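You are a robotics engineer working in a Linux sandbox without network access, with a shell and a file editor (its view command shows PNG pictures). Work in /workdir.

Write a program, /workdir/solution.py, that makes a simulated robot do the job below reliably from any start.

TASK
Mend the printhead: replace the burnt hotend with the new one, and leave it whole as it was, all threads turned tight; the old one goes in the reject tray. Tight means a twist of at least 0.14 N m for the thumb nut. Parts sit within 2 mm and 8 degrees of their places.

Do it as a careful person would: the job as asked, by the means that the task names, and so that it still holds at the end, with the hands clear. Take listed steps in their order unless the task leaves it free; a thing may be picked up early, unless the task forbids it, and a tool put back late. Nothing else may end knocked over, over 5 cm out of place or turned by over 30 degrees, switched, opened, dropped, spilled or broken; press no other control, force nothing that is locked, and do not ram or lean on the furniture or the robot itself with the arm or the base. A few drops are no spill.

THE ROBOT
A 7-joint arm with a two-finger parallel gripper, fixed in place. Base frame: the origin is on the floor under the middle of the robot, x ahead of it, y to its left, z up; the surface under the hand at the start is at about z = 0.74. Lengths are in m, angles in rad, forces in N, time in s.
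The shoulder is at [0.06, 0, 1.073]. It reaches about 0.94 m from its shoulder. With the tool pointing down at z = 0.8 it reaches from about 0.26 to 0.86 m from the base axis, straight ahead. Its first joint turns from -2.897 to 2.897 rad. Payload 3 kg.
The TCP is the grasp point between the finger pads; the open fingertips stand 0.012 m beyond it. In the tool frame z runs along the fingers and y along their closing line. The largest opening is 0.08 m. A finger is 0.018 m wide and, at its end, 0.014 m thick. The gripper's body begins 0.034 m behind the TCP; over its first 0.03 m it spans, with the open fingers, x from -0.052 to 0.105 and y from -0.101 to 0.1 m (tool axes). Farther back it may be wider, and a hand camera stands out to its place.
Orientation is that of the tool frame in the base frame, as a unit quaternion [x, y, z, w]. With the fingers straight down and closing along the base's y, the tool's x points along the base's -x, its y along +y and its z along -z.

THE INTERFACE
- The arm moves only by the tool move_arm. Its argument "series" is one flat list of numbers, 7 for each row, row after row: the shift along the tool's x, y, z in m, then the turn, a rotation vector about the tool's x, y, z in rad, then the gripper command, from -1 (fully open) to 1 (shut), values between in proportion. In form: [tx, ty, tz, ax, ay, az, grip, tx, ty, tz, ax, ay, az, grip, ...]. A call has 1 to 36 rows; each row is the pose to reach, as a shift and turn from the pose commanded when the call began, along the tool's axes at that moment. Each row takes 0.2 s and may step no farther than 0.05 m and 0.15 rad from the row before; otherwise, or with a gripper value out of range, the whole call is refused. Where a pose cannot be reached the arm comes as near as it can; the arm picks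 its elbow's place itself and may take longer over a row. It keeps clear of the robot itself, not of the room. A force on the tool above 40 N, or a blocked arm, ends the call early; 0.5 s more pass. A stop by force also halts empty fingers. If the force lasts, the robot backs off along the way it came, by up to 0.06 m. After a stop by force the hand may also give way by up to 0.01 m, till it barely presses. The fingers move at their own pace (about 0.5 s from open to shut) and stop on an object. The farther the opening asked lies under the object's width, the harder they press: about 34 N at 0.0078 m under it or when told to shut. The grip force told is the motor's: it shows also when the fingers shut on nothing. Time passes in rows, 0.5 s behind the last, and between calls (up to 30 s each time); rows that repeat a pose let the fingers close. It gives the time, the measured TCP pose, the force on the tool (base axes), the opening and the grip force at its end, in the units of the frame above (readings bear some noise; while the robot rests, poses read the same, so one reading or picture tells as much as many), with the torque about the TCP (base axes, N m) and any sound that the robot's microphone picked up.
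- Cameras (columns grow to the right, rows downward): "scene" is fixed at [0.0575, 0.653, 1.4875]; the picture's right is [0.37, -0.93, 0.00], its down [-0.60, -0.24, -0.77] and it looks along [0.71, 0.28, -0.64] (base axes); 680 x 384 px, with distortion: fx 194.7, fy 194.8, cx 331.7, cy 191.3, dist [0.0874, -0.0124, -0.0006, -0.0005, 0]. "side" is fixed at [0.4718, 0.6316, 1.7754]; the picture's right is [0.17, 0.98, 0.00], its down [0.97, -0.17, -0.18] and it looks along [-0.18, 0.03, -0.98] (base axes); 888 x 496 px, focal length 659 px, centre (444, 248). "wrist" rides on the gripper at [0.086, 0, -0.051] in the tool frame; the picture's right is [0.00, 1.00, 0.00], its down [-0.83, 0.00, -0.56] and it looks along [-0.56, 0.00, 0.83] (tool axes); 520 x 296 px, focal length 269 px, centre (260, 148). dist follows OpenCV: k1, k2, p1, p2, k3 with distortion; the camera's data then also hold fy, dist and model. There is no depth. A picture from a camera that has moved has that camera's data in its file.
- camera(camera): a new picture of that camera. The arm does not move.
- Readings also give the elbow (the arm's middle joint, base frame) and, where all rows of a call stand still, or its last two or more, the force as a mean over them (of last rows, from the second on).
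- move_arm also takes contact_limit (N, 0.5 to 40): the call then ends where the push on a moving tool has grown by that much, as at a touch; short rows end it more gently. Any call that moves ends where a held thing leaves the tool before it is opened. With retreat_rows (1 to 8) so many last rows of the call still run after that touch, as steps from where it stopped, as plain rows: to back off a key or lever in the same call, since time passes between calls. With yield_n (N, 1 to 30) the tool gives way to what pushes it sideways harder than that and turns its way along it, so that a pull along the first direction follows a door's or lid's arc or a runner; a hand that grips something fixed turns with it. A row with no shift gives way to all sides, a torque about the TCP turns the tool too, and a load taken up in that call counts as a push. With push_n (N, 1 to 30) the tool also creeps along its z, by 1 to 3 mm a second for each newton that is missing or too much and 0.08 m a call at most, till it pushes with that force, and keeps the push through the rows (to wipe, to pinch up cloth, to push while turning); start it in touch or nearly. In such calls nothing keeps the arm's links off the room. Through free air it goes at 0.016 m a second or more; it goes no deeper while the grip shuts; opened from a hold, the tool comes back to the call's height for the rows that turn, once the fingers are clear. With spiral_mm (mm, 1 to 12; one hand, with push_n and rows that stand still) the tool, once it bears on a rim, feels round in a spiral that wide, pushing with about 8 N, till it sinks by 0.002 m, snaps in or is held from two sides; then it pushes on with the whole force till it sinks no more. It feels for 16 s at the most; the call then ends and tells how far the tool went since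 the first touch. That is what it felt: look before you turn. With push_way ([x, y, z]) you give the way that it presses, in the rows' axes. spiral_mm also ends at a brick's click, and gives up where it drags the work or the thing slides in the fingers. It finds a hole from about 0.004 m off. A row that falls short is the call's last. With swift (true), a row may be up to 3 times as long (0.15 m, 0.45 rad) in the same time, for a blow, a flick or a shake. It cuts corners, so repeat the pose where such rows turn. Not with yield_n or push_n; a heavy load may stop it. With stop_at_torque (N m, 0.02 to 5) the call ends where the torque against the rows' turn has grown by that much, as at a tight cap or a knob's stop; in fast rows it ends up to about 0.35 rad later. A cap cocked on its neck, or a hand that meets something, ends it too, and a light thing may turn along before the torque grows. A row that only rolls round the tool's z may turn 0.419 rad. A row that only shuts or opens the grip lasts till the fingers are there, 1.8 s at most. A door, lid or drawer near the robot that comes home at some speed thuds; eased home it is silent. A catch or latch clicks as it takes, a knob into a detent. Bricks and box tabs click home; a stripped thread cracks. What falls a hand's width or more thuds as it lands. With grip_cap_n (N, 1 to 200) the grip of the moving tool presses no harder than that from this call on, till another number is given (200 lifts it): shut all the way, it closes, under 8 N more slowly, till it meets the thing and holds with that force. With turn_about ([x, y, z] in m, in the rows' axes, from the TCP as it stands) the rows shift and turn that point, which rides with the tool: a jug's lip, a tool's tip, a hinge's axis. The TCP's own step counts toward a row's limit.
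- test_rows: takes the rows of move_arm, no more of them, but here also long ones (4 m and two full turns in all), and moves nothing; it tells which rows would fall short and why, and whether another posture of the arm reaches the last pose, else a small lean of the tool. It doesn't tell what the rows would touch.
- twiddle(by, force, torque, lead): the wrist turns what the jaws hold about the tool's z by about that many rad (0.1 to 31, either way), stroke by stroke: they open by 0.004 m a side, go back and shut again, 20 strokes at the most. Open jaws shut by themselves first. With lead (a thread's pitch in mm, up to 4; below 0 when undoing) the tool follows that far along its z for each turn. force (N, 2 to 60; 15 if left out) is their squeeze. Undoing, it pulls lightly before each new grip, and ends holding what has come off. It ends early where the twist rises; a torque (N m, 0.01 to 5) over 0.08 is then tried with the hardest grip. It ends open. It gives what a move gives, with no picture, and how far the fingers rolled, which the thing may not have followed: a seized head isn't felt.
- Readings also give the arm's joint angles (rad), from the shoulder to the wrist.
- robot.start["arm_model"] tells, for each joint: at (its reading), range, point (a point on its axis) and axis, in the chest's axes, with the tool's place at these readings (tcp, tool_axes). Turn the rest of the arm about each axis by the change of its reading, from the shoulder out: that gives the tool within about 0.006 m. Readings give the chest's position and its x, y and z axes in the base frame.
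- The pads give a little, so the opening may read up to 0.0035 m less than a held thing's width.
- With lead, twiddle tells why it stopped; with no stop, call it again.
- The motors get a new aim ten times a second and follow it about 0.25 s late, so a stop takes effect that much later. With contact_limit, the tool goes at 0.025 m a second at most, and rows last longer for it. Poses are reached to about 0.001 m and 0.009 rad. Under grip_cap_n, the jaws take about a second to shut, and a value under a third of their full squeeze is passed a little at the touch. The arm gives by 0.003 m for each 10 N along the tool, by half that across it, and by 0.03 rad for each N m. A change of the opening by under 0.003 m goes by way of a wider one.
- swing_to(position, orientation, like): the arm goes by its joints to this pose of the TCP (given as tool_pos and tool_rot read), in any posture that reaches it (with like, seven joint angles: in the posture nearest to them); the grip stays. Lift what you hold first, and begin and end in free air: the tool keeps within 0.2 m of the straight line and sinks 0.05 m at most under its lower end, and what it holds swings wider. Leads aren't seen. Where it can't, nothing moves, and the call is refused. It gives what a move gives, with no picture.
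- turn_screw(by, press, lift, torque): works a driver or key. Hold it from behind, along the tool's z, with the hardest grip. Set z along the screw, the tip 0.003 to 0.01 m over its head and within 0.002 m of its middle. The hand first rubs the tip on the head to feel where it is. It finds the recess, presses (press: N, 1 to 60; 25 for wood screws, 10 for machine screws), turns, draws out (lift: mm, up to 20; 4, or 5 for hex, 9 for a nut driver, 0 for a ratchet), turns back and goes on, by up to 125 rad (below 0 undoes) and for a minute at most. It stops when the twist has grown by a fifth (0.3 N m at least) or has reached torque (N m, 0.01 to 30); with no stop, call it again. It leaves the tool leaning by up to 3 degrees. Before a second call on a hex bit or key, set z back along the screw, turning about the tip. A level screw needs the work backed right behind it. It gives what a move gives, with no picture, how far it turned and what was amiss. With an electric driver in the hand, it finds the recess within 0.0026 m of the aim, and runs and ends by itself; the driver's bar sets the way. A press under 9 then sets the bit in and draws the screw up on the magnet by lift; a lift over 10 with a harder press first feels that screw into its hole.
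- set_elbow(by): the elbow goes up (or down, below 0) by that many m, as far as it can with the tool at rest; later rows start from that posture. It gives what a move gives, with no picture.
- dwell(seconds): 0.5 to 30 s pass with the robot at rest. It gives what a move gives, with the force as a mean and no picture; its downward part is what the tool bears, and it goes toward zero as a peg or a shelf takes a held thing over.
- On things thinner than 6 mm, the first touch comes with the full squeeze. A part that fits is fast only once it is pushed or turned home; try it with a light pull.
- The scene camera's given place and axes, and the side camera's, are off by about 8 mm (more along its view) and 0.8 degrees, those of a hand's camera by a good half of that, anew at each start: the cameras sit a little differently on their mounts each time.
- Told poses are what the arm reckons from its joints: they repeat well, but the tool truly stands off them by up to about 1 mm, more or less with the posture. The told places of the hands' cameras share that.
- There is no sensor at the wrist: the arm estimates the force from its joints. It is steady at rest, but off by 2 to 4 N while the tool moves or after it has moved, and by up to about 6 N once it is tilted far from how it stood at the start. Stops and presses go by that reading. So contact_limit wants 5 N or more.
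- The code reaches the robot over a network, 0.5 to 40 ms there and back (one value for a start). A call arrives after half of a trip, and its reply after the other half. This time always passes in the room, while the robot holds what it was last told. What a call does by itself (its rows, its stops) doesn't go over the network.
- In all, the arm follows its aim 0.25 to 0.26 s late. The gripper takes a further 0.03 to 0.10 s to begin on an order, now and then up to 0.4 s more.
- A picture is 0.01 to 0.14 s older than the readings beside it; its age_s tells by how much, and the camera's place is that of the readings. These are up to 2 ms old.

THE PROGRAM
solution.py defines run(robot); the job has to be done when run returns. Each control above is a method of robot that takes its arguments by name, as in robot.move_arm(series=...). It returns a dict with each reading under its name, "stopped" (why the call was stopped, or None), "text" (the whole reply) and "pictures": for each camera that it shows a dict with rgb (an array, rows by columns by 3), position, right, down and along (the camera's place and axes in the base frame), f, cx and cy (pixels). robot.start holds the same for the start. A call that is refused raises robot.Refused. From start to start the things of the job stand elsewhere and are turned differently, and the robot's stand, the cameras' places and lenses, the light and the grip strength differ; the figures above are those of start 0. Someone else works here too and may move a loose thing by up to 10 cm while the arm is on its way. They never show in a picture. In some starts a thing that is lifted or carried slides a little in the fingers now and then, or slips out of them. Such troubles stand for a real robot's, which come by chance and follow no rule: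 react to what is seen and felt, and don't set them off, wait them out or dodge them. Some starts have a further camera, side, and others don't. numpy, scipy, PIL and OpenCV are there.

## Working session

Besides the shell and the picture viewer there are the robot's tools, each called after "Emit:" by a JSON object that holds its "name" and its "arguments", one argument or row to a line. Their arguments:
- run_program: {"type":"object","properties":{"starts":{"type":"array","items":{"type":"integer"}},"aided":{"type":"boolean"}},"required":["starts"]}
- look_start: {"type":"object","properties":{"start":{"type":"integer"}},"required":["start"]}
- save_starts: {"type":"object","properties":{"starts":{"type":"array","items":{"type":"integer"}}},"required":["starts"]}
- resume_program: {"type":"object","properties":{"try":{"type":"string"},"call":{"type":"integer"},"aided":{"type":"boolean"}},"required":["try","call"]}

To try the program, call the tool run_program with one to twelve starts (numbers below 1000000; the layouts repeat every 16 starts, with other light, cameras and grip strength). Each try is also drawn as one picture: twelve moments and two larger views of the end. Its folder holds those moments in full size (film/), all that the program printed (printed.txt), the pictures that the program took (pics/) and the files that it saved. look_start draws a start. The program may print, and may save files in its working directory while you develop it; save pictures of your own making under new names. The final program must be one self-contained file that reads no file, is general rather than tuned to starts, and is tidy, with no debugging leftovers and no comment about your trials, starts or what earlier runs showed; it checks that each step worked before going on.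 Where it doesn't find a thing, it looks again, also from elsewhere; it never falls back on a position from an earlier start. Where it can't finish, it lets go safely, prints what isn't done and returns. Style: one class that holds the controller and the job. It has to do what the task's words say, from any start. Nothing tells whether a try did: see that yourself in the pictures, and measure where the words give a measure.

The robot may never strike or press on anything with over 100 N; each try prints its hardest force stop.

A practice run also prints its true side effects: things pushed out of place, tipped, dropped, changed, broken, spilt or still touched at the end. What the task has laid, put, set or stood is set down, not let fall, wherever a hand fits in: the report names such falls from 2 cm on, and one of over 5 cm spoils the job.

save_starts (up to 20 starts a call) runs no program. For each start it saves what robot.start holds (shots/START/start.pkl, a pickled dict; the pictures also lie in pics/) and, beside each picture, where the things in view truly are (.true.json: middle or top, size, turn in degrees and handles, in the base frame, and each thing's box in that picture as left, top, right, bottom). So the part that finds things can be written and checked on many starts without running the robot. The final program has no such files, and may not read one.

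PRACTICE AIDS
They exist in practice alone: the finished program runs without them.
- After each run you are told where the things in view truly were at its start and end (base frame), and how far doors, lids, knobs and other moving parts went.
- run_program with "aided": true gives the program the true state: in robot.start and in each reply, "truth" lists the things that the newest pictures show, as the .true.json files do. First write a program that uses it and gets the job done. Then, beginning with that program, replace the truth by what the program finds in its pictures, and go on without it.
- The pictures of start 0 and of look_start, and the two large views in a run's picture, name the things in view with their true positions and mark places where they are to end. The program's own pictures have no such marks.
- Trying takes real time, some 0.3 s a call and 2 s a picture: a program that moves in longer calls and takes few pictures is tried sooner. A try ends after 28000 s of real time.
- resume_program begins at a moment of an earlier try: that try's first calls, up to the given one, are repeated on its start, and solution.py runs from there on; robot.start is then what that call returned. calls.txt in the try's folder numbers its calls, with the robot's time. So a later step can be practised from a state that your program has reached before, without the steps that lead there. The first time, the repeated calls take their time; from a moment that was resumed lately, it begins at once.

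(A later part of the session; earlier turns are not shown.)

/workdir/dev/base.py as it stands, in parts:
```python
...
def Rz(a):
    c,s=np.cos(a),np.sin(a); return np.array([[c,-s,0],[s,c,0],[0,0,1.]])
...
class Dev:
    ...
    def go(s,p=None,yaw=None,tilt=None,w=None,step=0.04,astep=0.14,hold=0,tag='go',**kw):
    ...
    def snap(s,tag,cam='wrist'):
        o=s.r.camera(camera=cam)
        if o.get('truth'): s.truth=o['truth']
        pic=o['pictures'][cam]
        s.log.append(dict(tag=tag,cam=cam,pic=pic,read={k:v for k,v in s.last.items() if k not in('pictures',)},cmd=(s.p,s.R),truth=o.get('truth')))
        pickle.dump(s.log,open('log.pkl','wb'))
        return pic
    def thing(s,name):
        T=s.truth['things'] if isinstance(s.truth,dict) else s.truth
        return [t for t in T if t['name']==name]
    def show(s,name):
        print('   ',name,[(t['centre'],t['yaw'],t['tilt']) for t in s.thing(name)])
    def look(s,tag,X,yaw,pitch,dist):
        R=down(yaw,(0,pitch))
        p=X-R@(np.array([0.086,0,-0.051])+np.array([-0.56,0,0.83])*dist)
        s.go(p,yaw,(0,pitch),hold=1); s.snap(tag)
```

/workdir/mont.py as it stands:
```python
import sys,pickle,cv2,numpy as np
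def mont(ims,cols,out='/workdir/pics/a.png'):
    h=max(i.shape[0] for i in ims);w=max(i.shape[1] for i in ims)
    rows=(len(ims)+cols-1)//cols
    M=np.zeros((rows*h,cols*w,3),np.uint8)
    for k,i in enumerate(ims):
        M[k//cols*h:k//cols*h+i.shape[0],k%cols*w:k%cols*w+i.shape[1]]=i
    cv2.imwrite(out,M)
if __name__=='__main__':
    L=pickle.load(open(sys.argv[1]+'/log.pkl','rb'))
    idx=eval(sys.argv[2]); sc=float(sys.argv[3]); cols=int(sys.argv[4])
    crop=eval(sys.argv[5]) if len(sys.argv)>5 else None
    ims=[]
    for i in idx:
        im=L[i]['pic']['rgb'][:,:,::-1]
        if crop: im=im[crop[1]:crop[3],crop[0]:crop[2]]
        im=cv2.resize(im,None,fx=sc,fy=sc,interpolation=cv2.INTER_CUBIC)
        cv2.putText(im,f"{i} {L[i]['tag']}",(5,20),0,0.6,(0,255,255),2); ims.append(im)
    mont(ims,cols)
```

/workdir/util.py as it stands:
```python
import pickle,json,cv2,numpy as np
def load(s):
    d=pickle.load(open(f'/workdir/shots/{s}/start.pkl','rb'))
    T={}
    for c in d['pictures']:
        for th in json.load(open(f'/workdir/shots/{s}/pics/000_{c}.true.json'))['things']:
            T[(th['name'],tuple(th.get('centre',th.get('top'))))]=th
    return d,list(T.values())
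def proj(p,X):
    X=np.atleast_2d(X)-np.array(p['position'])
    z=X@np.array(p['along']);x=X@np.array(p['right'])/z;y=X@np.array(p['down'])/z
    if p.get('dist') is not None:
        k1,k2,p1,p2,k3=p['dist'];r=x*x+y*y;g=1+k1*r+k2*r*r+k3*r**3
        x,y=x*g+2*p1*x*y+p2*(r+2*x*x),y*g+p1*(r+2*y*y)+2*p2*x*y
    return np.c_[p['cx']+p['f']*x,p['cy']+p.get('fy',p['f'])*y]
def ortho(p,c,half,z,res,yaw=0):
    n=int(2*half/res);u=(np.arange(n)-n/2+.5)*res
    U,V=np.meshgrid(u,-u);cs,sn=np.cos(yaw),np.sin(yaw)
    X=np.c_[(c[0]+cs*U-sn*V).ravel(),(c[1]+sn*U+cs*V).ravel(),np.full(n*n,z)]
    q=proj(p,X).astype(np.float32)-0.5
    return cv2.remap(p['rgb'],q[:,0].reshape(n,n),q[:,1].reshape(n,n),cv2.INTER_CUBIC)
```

View /workdir/pics/a.png

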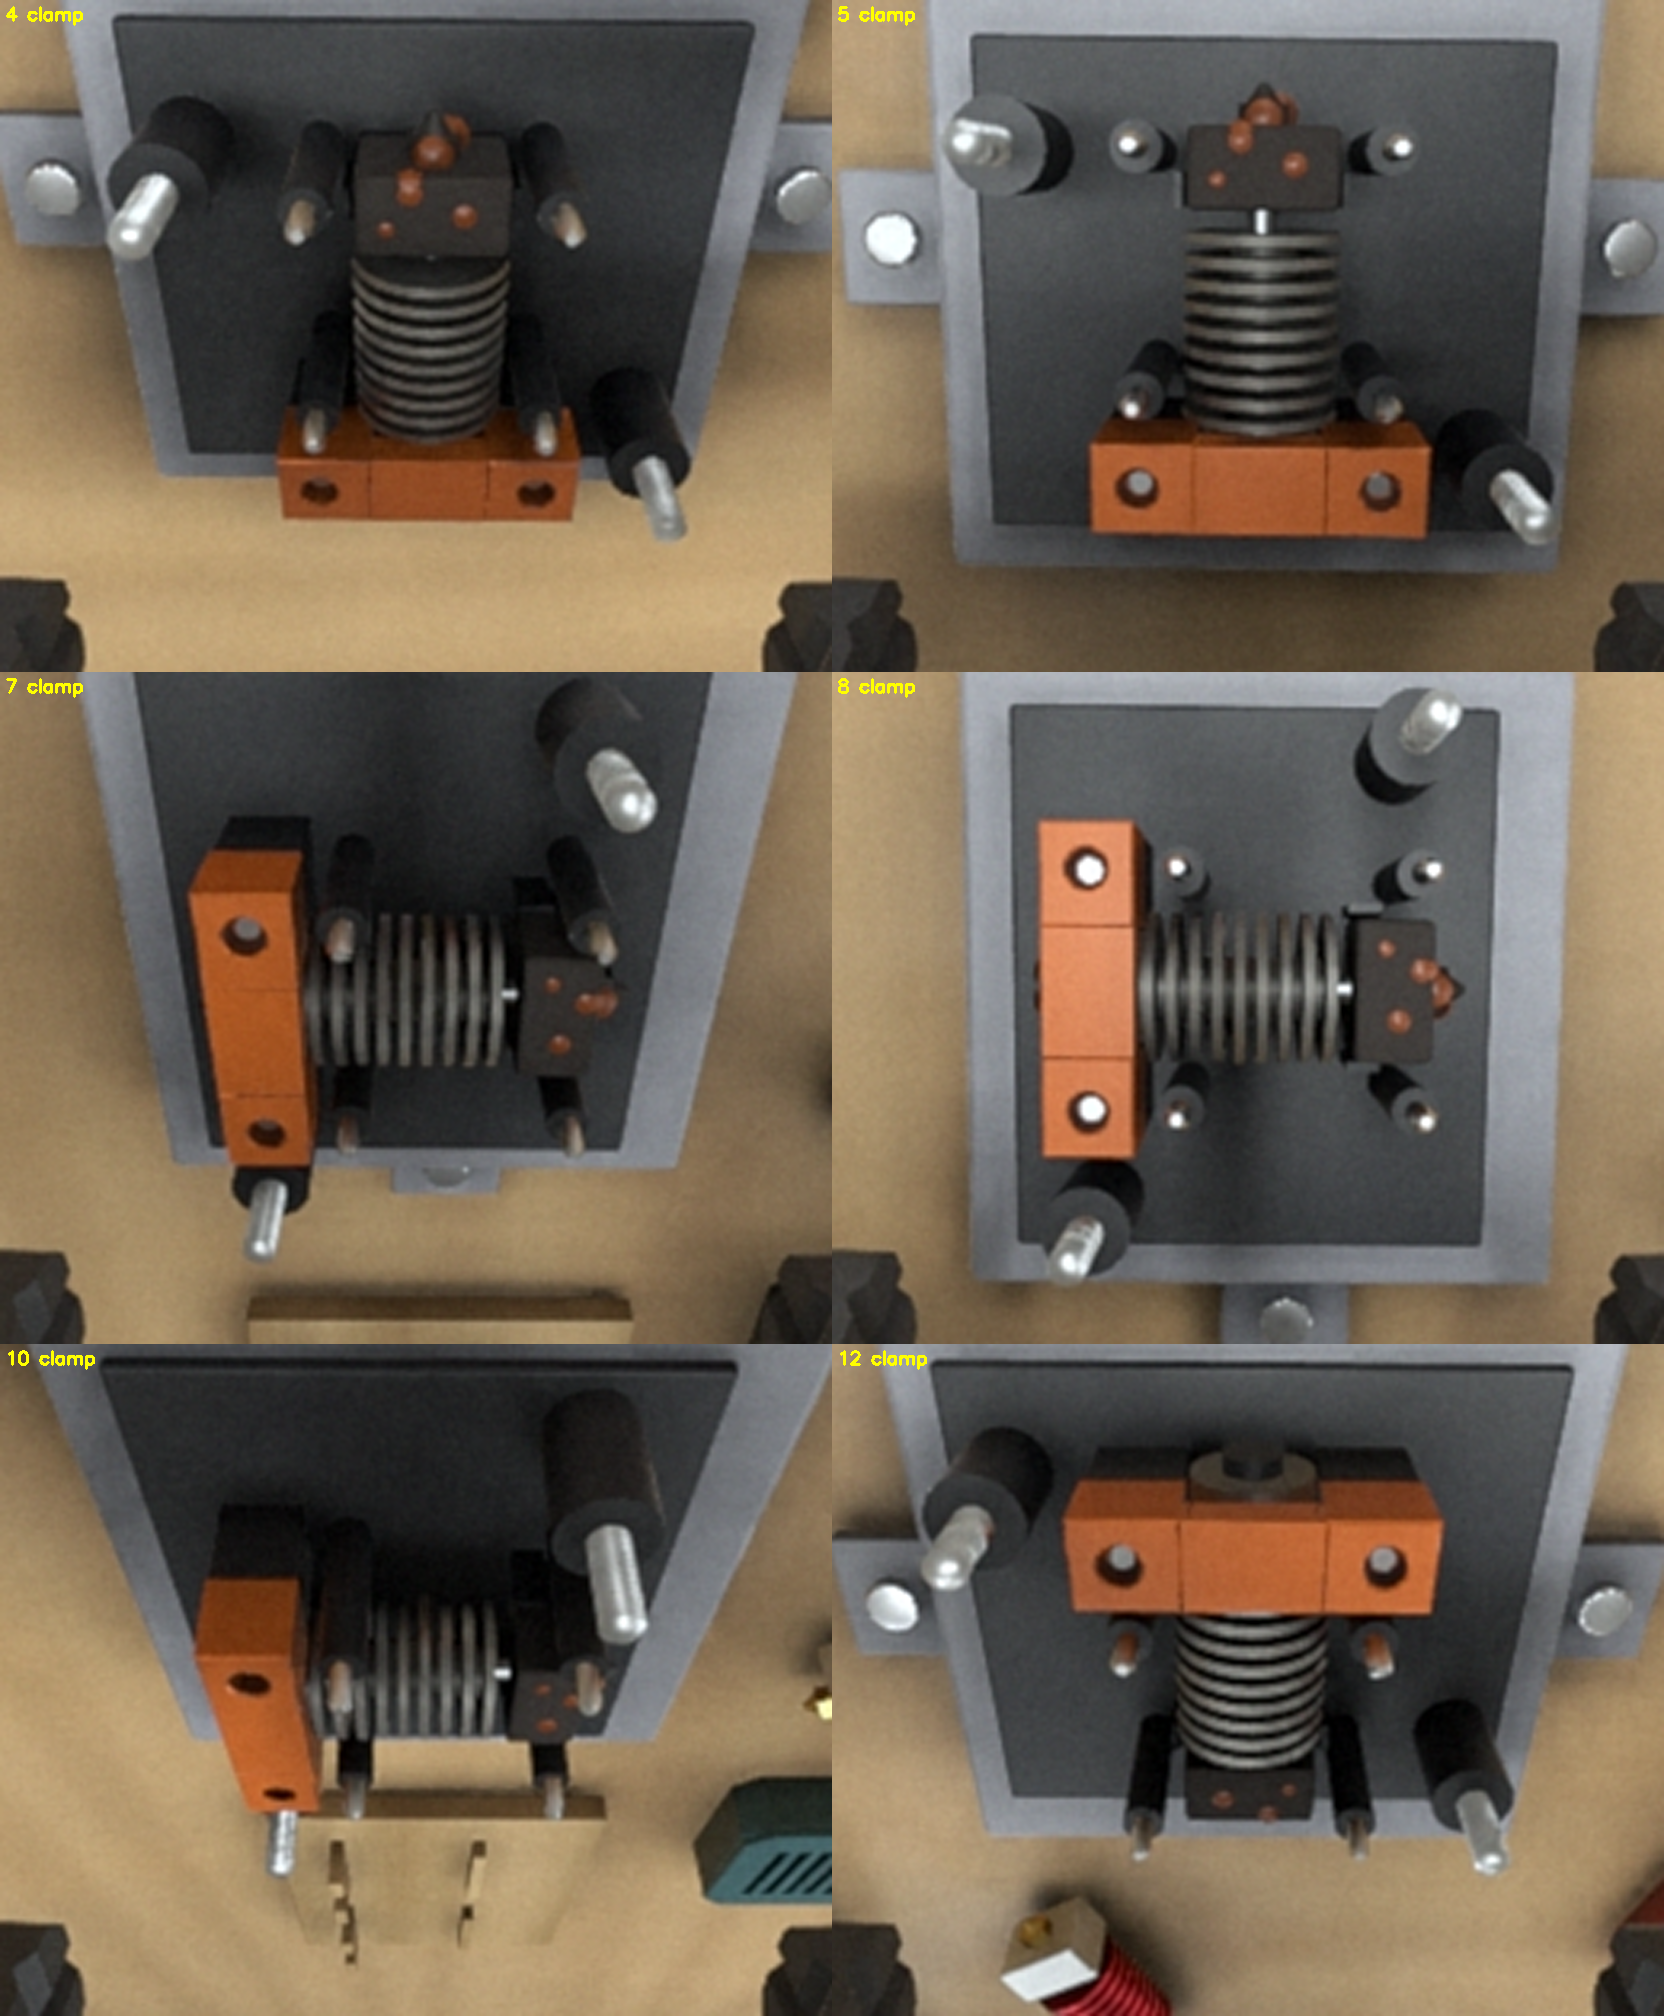

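```bash
cd /workdir && tail -2 runs/006_start7/calls.txt; cat > dev/e5.py <<'E'
def run(robot):
    d=Dev(robot)
    yaw=-np.pi/2; C=np.array([0.7327,0.01,0])
    H=lambda x,y,z: C+Rz(yaw)@np.array([x,y,z])
    psi=yaw+np.pi/2
    d.go(H(0,0.021,0.82),psi+np.pi/2,(0,0),w=0.022)
    d.go(H(0,0.021,0.79),step=0.002,hold=1,contact_limit=5); d.snap('touch')
    d.go(d.p+[0,0,0.0006],hold=1)
    d.go(w=0.0,hold=1,grip_cap_n=15); d.snap('grip')
    d.go(H(0,0.021,0.86),step=0.01,hold=1); d.snap('up'); d.show('hotend clamp')
    d.go(H(-0.21,-0.13,0.86)); d.show('hotend clamp')
    d.go(H(-0.21,-0.13,0.772),step=0.02)
    d.go(H(-0.21,-0.13,0.745),contact_limit=5,step=0.002)
    d.go(w=0.08,hold=1)
    d.go(H(-0.21,-0.13,0.82)); d.snap('put'); d.show('hotend clamp')
    X=H(0,0,0.775)
    d.go(H(0,0,0.86))
    for a,pt,ds in((1.57,0,0.13),(1.57,0.5,0.13),(0,0.4,0.125),(0,0,0.13)):
        d.look('old',X,psi+a,pt,ds)
    d.go(H(0,-0.007,0.82),psi,(0,0),w=0.03)
    d.go(H(0,-0.007,0.76),step=0.002,hold=1,contact_limit=5); d.snap('touch')
    d.go(H(0,-0.007,0.781),hold=1)
    d.go(w=0.0,hold=1,grip_cap_n=20); d.snap('grip')
    d.go(H(0,-0.007,0.86),step=0.01,hold=1); d.snap('up'); d.show('burnt hotend')
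    T=np.array(d.thing('reject tray')[0]['centre']) if d.thing('reject tray') else np.array([0.667,-0.138,0.75])
    d.go([T[0],T[1],0.86]); d.snap('tray')
    d.go([T[0],T[1],0.775],step=0.02)
    d.go([T[0],T[1],0.745],contact_limit=5,step=0.002)
    d.go(w=0.035,hold=1)
    d.go([T[0],T[1],0.86]); d.snap('tray'); d.show('burnt hotend')
    d.go(H(0,0,0.86),w=0.08)
    for a,pt,ds in((0,0,0.13),(0,0.4,0.125),(0.8,0,0.13),(1.57,0,0.13),(1.57,0.5,0.13),(1.57,0,0.13),(1.57,-0.4,0.135),(2.3,0,0.13),(3.14,0,0.13),(3.14,-0.4,0.135)):
        d.look('empty',X,psi+a,pt,ds)
    d.go(H(0,0,0.86),psi+1.57,(0,0))
E
cat dev/base.py dev/e5.py > solution.py
```

```text
140 230.6 s camera
141 233.6 s move_arm
```

Emit:
{"name": "resume_program", "arguments": {
  "try": "006_start7",
  "call": 141,
  "aided": true
}}

```text
start 7: the program ran to its end; ended at 294 s after 61 calls; force stops 4, the hardest at 44 N; side effects: none; picture: runs/007_start7/film.png
truly, at the start (base frame, m): new hotend middle [0.619, 0.045, 0.751], turned 120.0 degrees; hotend clamp middle [0.754, 0.01, 0.783], turned -90.0 degrees; cooling fan middle [0.726, 0.01, 0.792], turned -90.0 degrees; slatted cowl middle [0.733, 0.01, 0.791], turned -90.0 degrees; thumb nut middle [0.756, 0.045, 0.8], turned -90.0 degrees; thumb nut middle [0.71, -0.025, 0.8], turned -90.0 degrees; burnt hotend middle [0.732, 0.01, 0.776], turned -90.0 degrees; head tray top [0.667, -0.138, 0.744], turned -21.0 degrees; levelling knob middle [0.315, 0.362, 0.747], turned 0.0 degrees; levelling knob middle [0.315, 0.442, 0.747], turned 0.0 degrees; rail wheel middle [0.37, 0.518, 0.745], turned 0.0 degrees; levelling knob middle [0.23, 0.362, 0.747], turned 0.0 degrees; rail wheel middle [0.315, 0.518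, 0.745], turned 0.0 degrees; levelling knob middle [0.23, 0.442, 0.747], turned 0.0 degrees; rail wheel middle [0.26, 0.518, 0.745], turned 0.0 degrees; tall bed spacer middle [0.358, 0.58, 0.749], turned 0.0 degrees
truly, at the end (base frame, m): new hotend middle [0.619, 0.045, 0.751], turned 120.0 degrees; hotend clamp middle [0.601, 0.219, 0.746], turned -90.0 degrees; cooling fan middle [0.521, 0.138, 0.745], turned -90.0 degrees; slatted cowl middle [0.604, 0.139, 0.749], turned -90.0 degrees; thumb nut middle [0.542, -0.03, 0.754], turned -133.0 degrees; thumb nut middle [0.541, 0.029, 0.754], turned -163.0 degrees; burnt hotend middle [0.733, 0.01, 0.776], turned -90.0 degrees; head tray top [0.667, -0.138, 0.744], turned -21.0 degrees; reject tray middle [0.667, -0.138, 0.752], turned -21.0 degrees; hotend rest middle [0.725, 0.18, 0.752], turned -90.0 degrees; planet gear middle [0.72, -0.285, 0.747], turned -56.0 degrees; printhead leaflet middle [1.044, 0.105, 0.873], turned -106.0 degrees; planet gear middle [0.735, -0.36, 0.747], turned -73.0 degrees; ring gear middle [0.86, -0.365, 0.747], turned -90.0 degrees
    hotend clamp [([0.754, 0.01, 0.843], -90.0, 0)]
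    hotend clamp [([0.602, 0.219, 0.844], -90.0, 1)]
    hotend clamp [([0.601, 0.219, 0.746], -90.0, 0)]
    burnt hotend [([0.733, 0.01, 0.776], -90.0, 0)]
    burnt hotend [([0.733, 0.01, 0.776], -90.0, 0)]
```

```bash
cd /workdir; R=$(ls -d runs/* | tail -1); cat $R/moves.txt | cut -c1-130 | head -26; python3 mont.py $R "[1,2,5,10,13,17]" 3.2 2 "(130,70,390,296)"
```

```text
go t 234.6 [0.7538, 0.0105, 0.8189] F [-0.2, 2.0, -0.7] M [-0.18, -0.01, 0.04] w 0.0647 0.1 j7 -1.393 []
go t 237.6 [0.7539, 0.0111, 0.7997] F [-1.1, 1.0, -0.1] M [-0.31, -0.13, 0.1] w 0.0217 0.1 j7 -1.388 ["stopped in row 12: the forc
go t 238.6 [0.7538, 0.0111, 0.7996] F [-0.7, 1.0, -0.2] M [-0.35, -0.19, 0.08] w 0.0217 0.0 j7 -1.388 []
go t 240.3 [0.7541, 0.0103, 0.8] F [-0.8, 0.7, -0.4] M [-0.1, 0.01, -0.07] w 0.0116 17.6 j7 -1.389 ['mean force: [-0.81, 0.86, -0.
go t 242.2 [0.7537, 0.0109, 0.8595] F [-1.5, 0.4, -0.8] M [-0.01, -0.41, 0.01] w 0.0116 17.6 j7 -1.405 []
go t 244.1 [0.6017, 0.2196, 0.8597] F [-0.8, 1.3, 0.4] M [0.01, 0.08, 0.0] w 0.0116 17.8 j7 -0.995 []
go t 245.6 [0.6009, 0.219, 0.7719] F [-0.3, 0.8, 0.0] M [-0.16, -0.06, 0.1] w 0.0116 17.6 j7 -0.932 []
go t 247.5 [0.6013, 0.2192, 0.7626] F [0.0, 2.1, 2.3] M [-0.33, 0.24, 0.04] w 0.0116 17.2 j7 -0.925 ["stopped in row 7: the force 
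go t 248.8 [0.6013, 0.2192, 0.7626] F [0.5, 2.0, 0.4] M [-0.25, 0.11, 0.08] w 0.0796 0.1 j7 -0.925 ['mean force: [0.52, 2.24, 0.35
go t 249.7 [0.6011, 0.2193, 0.8199] F [-1.5, 0.3, -0.7] M [-0.06, 0.09, 0.02] w 0.0796 0.0 j7 -0.965 []
go t 251.6 [0.7331, 0.0104, 0.8606] F [0.4, 2.4, 0.6] M [-0.31, 0.13, 0.05] w 0.0796 0.0 j7 -1.401 []
go t 252.5 [0.7325, 0.0237, 0.8321] F [-1.5, 1.2, -0.9] M [-0.25, -0.04, 0.04] w 0.0796 0.0 j7 -1.367 []
go t 254.2 [0.7322, 0.0489, 0.8194] F [0.5, 2.0, 0.3] M [-0.23, -0.02, 0.0] w 0.0796 0.0 j7 -0.974 []
go t 257.3 [0.7674, 0.0105, 0.8173] F [-0.1, 1.6, -0.4] M [-0.23, 0.0, 0.24] w 0.0796 0.0 j7 0.012 []
go t 258.7 [0.7457, 0.0106, 0.8322] F [-0.2, 1.6, -0.7] M [-0.21, 0.03, -0.17] w 0.0796 0.0 j7 0.019 []
go t 259.9 [0.7258, 0.0106, 0.8207] F [-0.2, 1.6, 0.2] M [-0.33, -0.12, -0.09] w 0.0616 0.0 j7 0.019 []
go t 265.0 [0.7256, 0.0104, 0.7805] F [0.0, 1.3, 1.1] M [-0.26, 0.07, 0.2] w 0.03 0.0 j7 0.019 []
go t 266.4 [0.7251, 0.0104, 0.7759] F [-1.7, 0.6, 0.8] M [-0.19, -0.18, 0.37] w 0.03 0.0 j7 0.017 ["stopped in row 5: the force on
go t 267.4 [0.7255, 0.0105, 0.7812] F [-0.7, 1.0, -0.1] M [-0.19, -0.02, -0.09] w 0.03 0.1 j7 0.019 []
go t 268.5 [0.7255, 0.0107, 0.7812] F [-1.1, 1.1, -0.4] M [-0.09, -0.1, 0.09] w 0.0249 20.1 j7 0.019 ['mean force: [-1.05, 1.18, -
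go t 269.6 [0.7244, 0.0107, 0.7832] F [2.8, 2.1, -2.8] M [-0.29, -0.05, -0.1] w 0.0249 20.3 j7 0.019 ['stopped in row 4: the force
go t 270.5 [0.7239, 0.0106, 0.7836] F [5.1, 2.6, -3.3] M [-0.3, -0.06, -0.12] w 0.0249 20.5 j7 0.016 ['stopped in row 2: the force
go t 271.4 [0.7236, 0.0104, 0.7835] F [4.5, 3.3, -4.2] M [-0.33, -0.05, -0.02] w 0.0249 20.1 j7 0.005 ['stopped in row 3: the forc
go t 272.5 [0.7236, 0.0104, 0.7835] F [0.4, 2.3, -1.2] M [-0.38, 0.0, -0.01] w 0.0249 20.3 j7 0.005 ["stopped in row 3: the force 
go t 273.6 [0.7239, 0.0112, 0.784] F [1.4, 3.8, -2.2] M [-0.43, -0.06, 0.12] w 0.0347 0.0 j7 0.002 ['mean force: [1.26, 3.28, -1.9
go t 274.5 [0.7236, 0.011, 0.7847] F [4.5, 4.1, -2.6] M [-0.1, 0.24, 0.16] w 0.0346 0.0 j7 -0.031 ['stopped in row 2: the force on
```

View /workdir/pics/a.png

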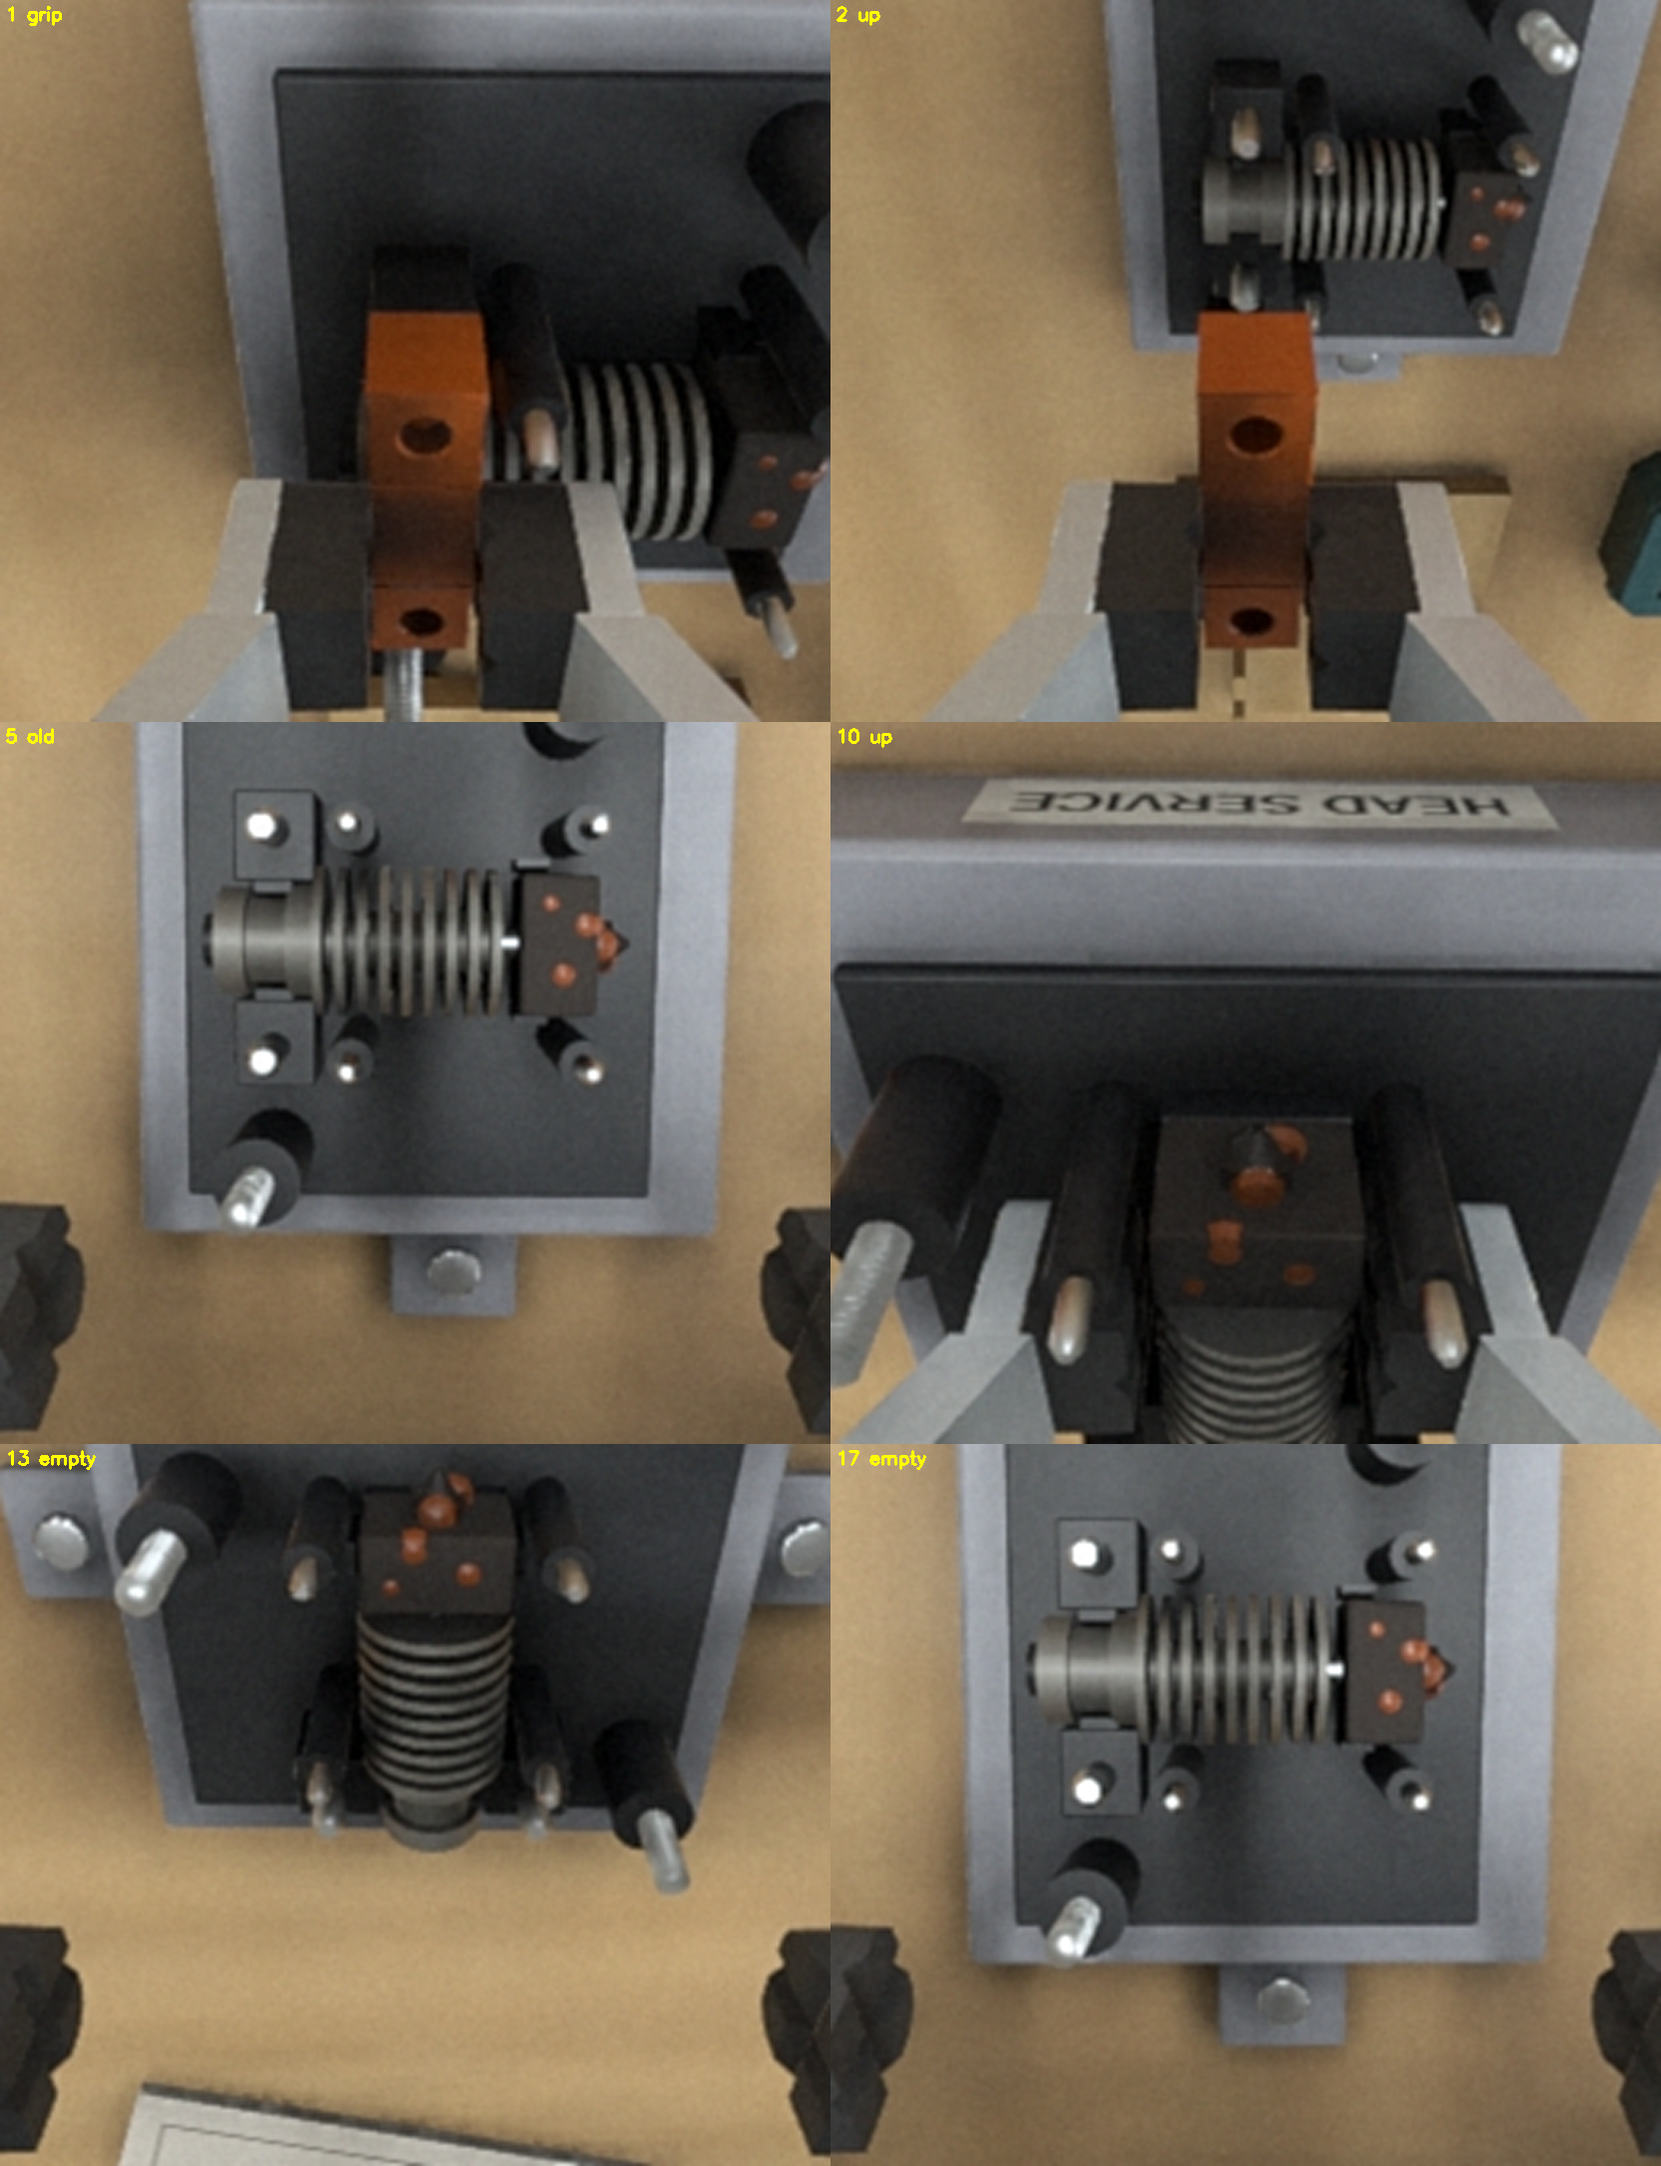

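```bash
cd /workdir; R=runs/007_start7; cat $R/moves.txt | cut -c1-260 | sed -n 18,30p; python3 mont.py $R "[8,9,10,12]" 3.2 2 "(130,120,390,296)"; ls $R/film
```

```text
go t 266.4 [0.7251, 0.0104, 0.7759] F [-1.7, 0.6, 0.8] M [-0.19, -0.18, 0.37] w 0.03 0.0 j7 0.017 ["stopped in row 5: the force on the tool changed by as much as was asked; the commanded pose now lies on the row's line, as far along as the tool got"]
go t 267.4 [0.7255, 0.0105, 0.7812] F [-0.7, 1.0, -0.1] M [-0.19, -0.02, -0.09] w 0.03 0.1 j7 0.019 []
go t 268.5 [0.7255, 0.0107, 0.7812] F [-1.1, 1.1, -0.4] M [-0.09, -0.1, 0.09] w 0.0249 20.1 j7 0.019 ['mean force: [-1.05, 1.18, -0.35]']
go t 269.6 [0.7244, 0.0107, 0.7832] F [2.8, 2.1, -2.8] M [-0.29, -0.05, -0.1] w 0.0249 20.3 j7 0.019 ['stopped in row 4: the force on the tool passed its limit at 40 N (the readings are from after the stop); the commanded pose is now the measured one']
go t 270.5 [0.7239, 0.0106, 0.7836] F [5.1, 2.6, -3.3] M [-0.3, -0.06, -0.12] w 0.0249 20.5 j7 0.016 ['stopped in row 2: the force on the tool passed its limit at 40 N (the readings are from after the stop); the commanded pose is now the measured one']
go t 271.4 [0.7236, 0.0104, 0.7835] F [4.5, 3.3, -4.2] M [-0.33, -0.05, -0.02] w 0.0249 20.1 j7 0.005 ['stopped in row 3: the force on the tool passed its limit at 44 N (the readings are from after the stop); the commanded pose is now the measured one']
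go t 272.5 [0.7236, 0.0104, 0.7835] F [0.4, 2.3, -1.2] M [-0.38, 0.0, -0.01] w 0.0249 20.3 j7 0.005 ["stopped in row 3: the force on the tool changed by as much as was asked; the commanded pose now lies on the row's line, as far along as the tool got"]
go t 273.6 [0.7239, 0.0112, 0.784] F [1.4, 3.8, -2.2] M [-0.43, -0.06, 0.12] w 0.0347 0.0 j7 0.002 ['mean force: [1.26, 3.28, -1.98]']
go t 274.5 [0.7236, 0.011, 0.7847] F [4.5, 4.1, -2.6] M [-0.1, 0.24, 0.16] w 0.0346 0.0 j7 -0.031 ['stopped in row 2: the force on the tool passed its limit at 40 N (the readings are from after the stop); the commanded pose is now the measured one']
go t 275.4 [0.7311, 0.0089, 0.8607] F [-1.3, 0.7, -0.3] M [-0.05, -0.15, 0.07] w 0.08 0.2 j7 -0.021 []
go t 276.3 [0.7444, 0.0094, 0.832] F [-1.2, 1.7, -1.0] M [-0.23, -0.01, 0.1] w 0.08 0.2 j7 0.028 []
go t 277.7 [0.7662, 0.0086, 0.8174] F [-0.9, 1.3, 0.3] M [-0.1, -0.23, 0.2] w 0.08 0.0 j7 0.021 []
go t 279.8 [0.7408, 0.0185, 0.8329] F [0.2, -0.3, -0.6] M [0.13, 0.04, 0.06] w 0.08 0.1 j7 -0.675 []
00_191s.png
01_202s.png
02_202s.png
03_212s.png
04_224s.png
05_238s.png
06_238s.png
07_252s.png
08_265s.png
09_280s.png
10_280s.png
11_294s.png
```

View /workdir/pics/a.png

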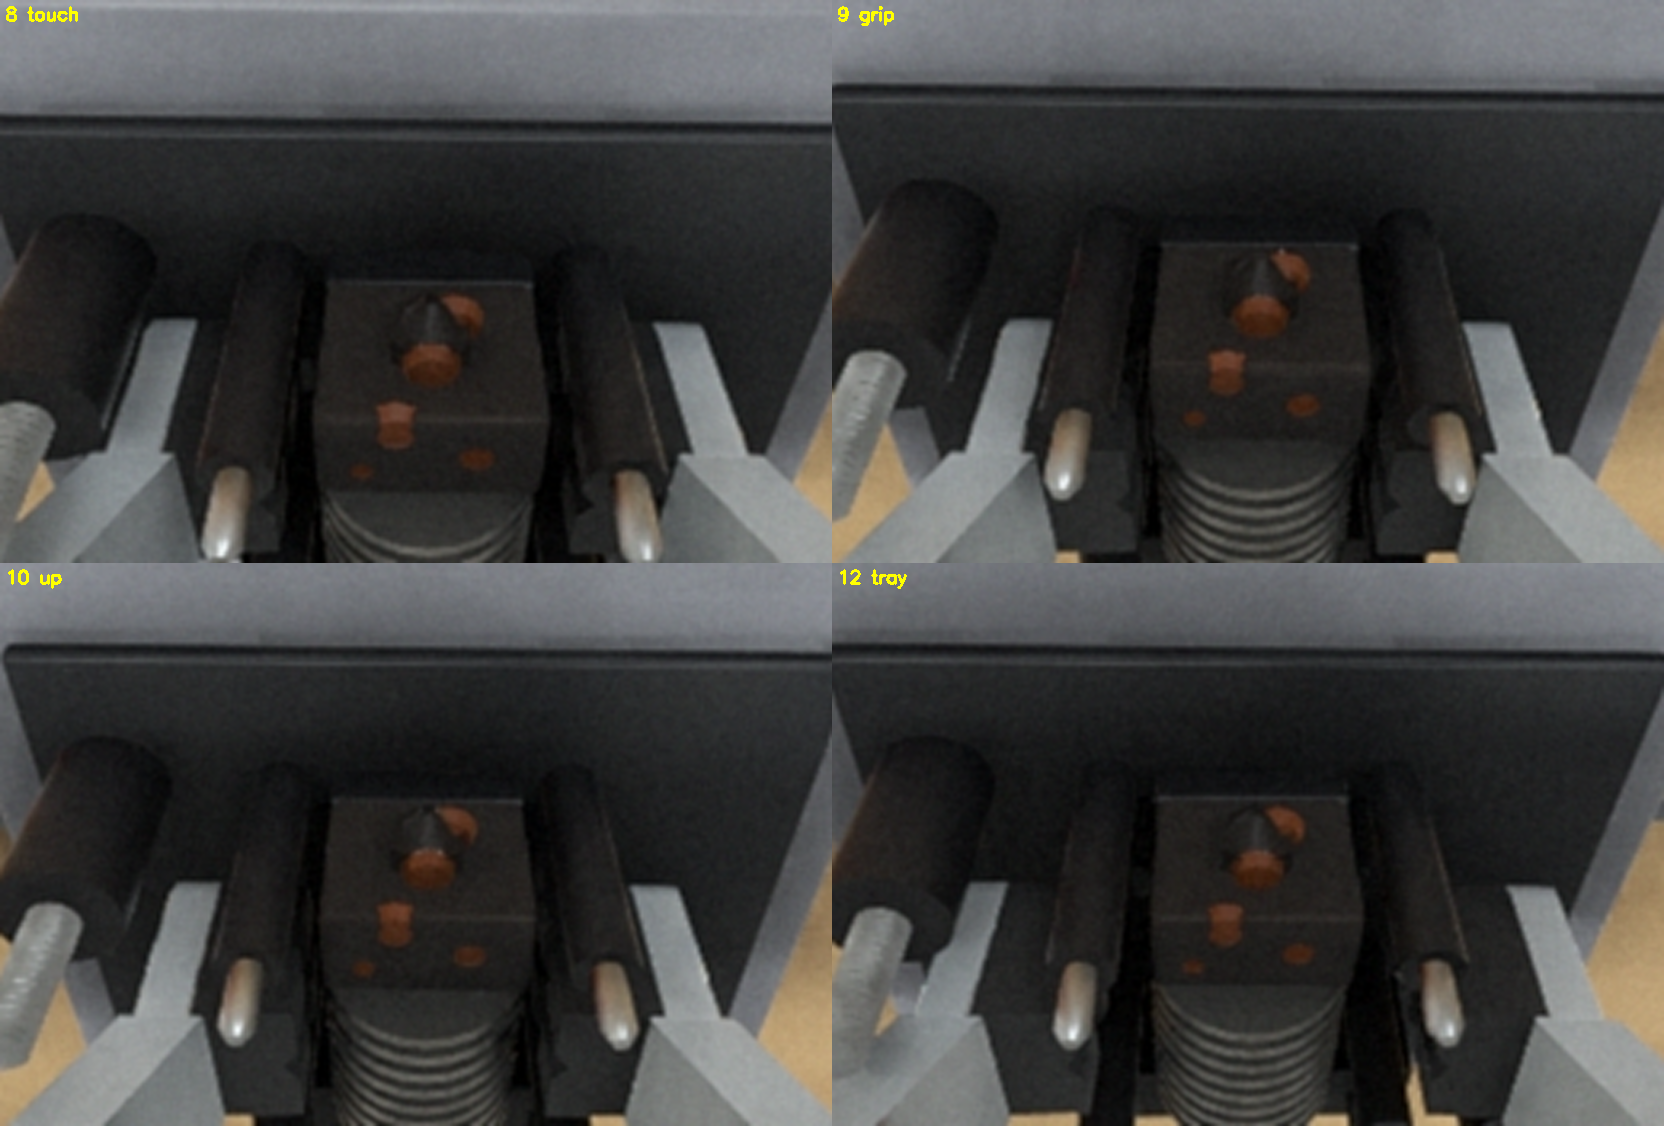

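```bash
cd /workdir && cat > dev/orth.py <<'E'
import sys; sys.path.insert(0,'/workdir')
from util import *
from mont import mont
def grid(im,half,res,stepmm=10):
    n=im.shape[0]
    for k in range(-int(half*1000)//stepmm*stepmm,int(half*1000)+1,stepmm):
        u=int(round(n/2+k/1000/res))
        cv2.line(im,(u,0),(u,8),(0,255,255),1); cv2.putText(im,str(k),(u-10,22),0,0.4,(0,255,255),1)
        v=int(round(n/2-k/1000/res))
        cv2.line(im,(0,v),(8,v),(0,255,255),1); cv2.putText(im,str(k),(10,v+4),0,0.4,(0,255,255),1)
        for j in range(-int(half*1000)//stepmm*stepmm,int(half*1000)+1,stepmm):
            cv2.circle(im,(u,int(round(n/2-j/1000/res))),1,(0,255,0),-1)
    return im
if __name__=='__main__':
    L=pickle.load(open('runs/007_start7/log.pkl','rb')); L2=pickle.load(open('runs/002_start7/log.pkl','rb'))
    ims=[]
    for p,z in((L[5]['pic'],0.763),(L2[2]['pic'],0.801)):
        ims.append(grid(ortho(p,(0.7327,0.01),0.08,z,0.0002,-np.pi/2)[:,:,::-1].copy(),0.08,0.0002))
    mont(ims,2)
E
python3 dev/orth.py
```

```text
(no output)
```

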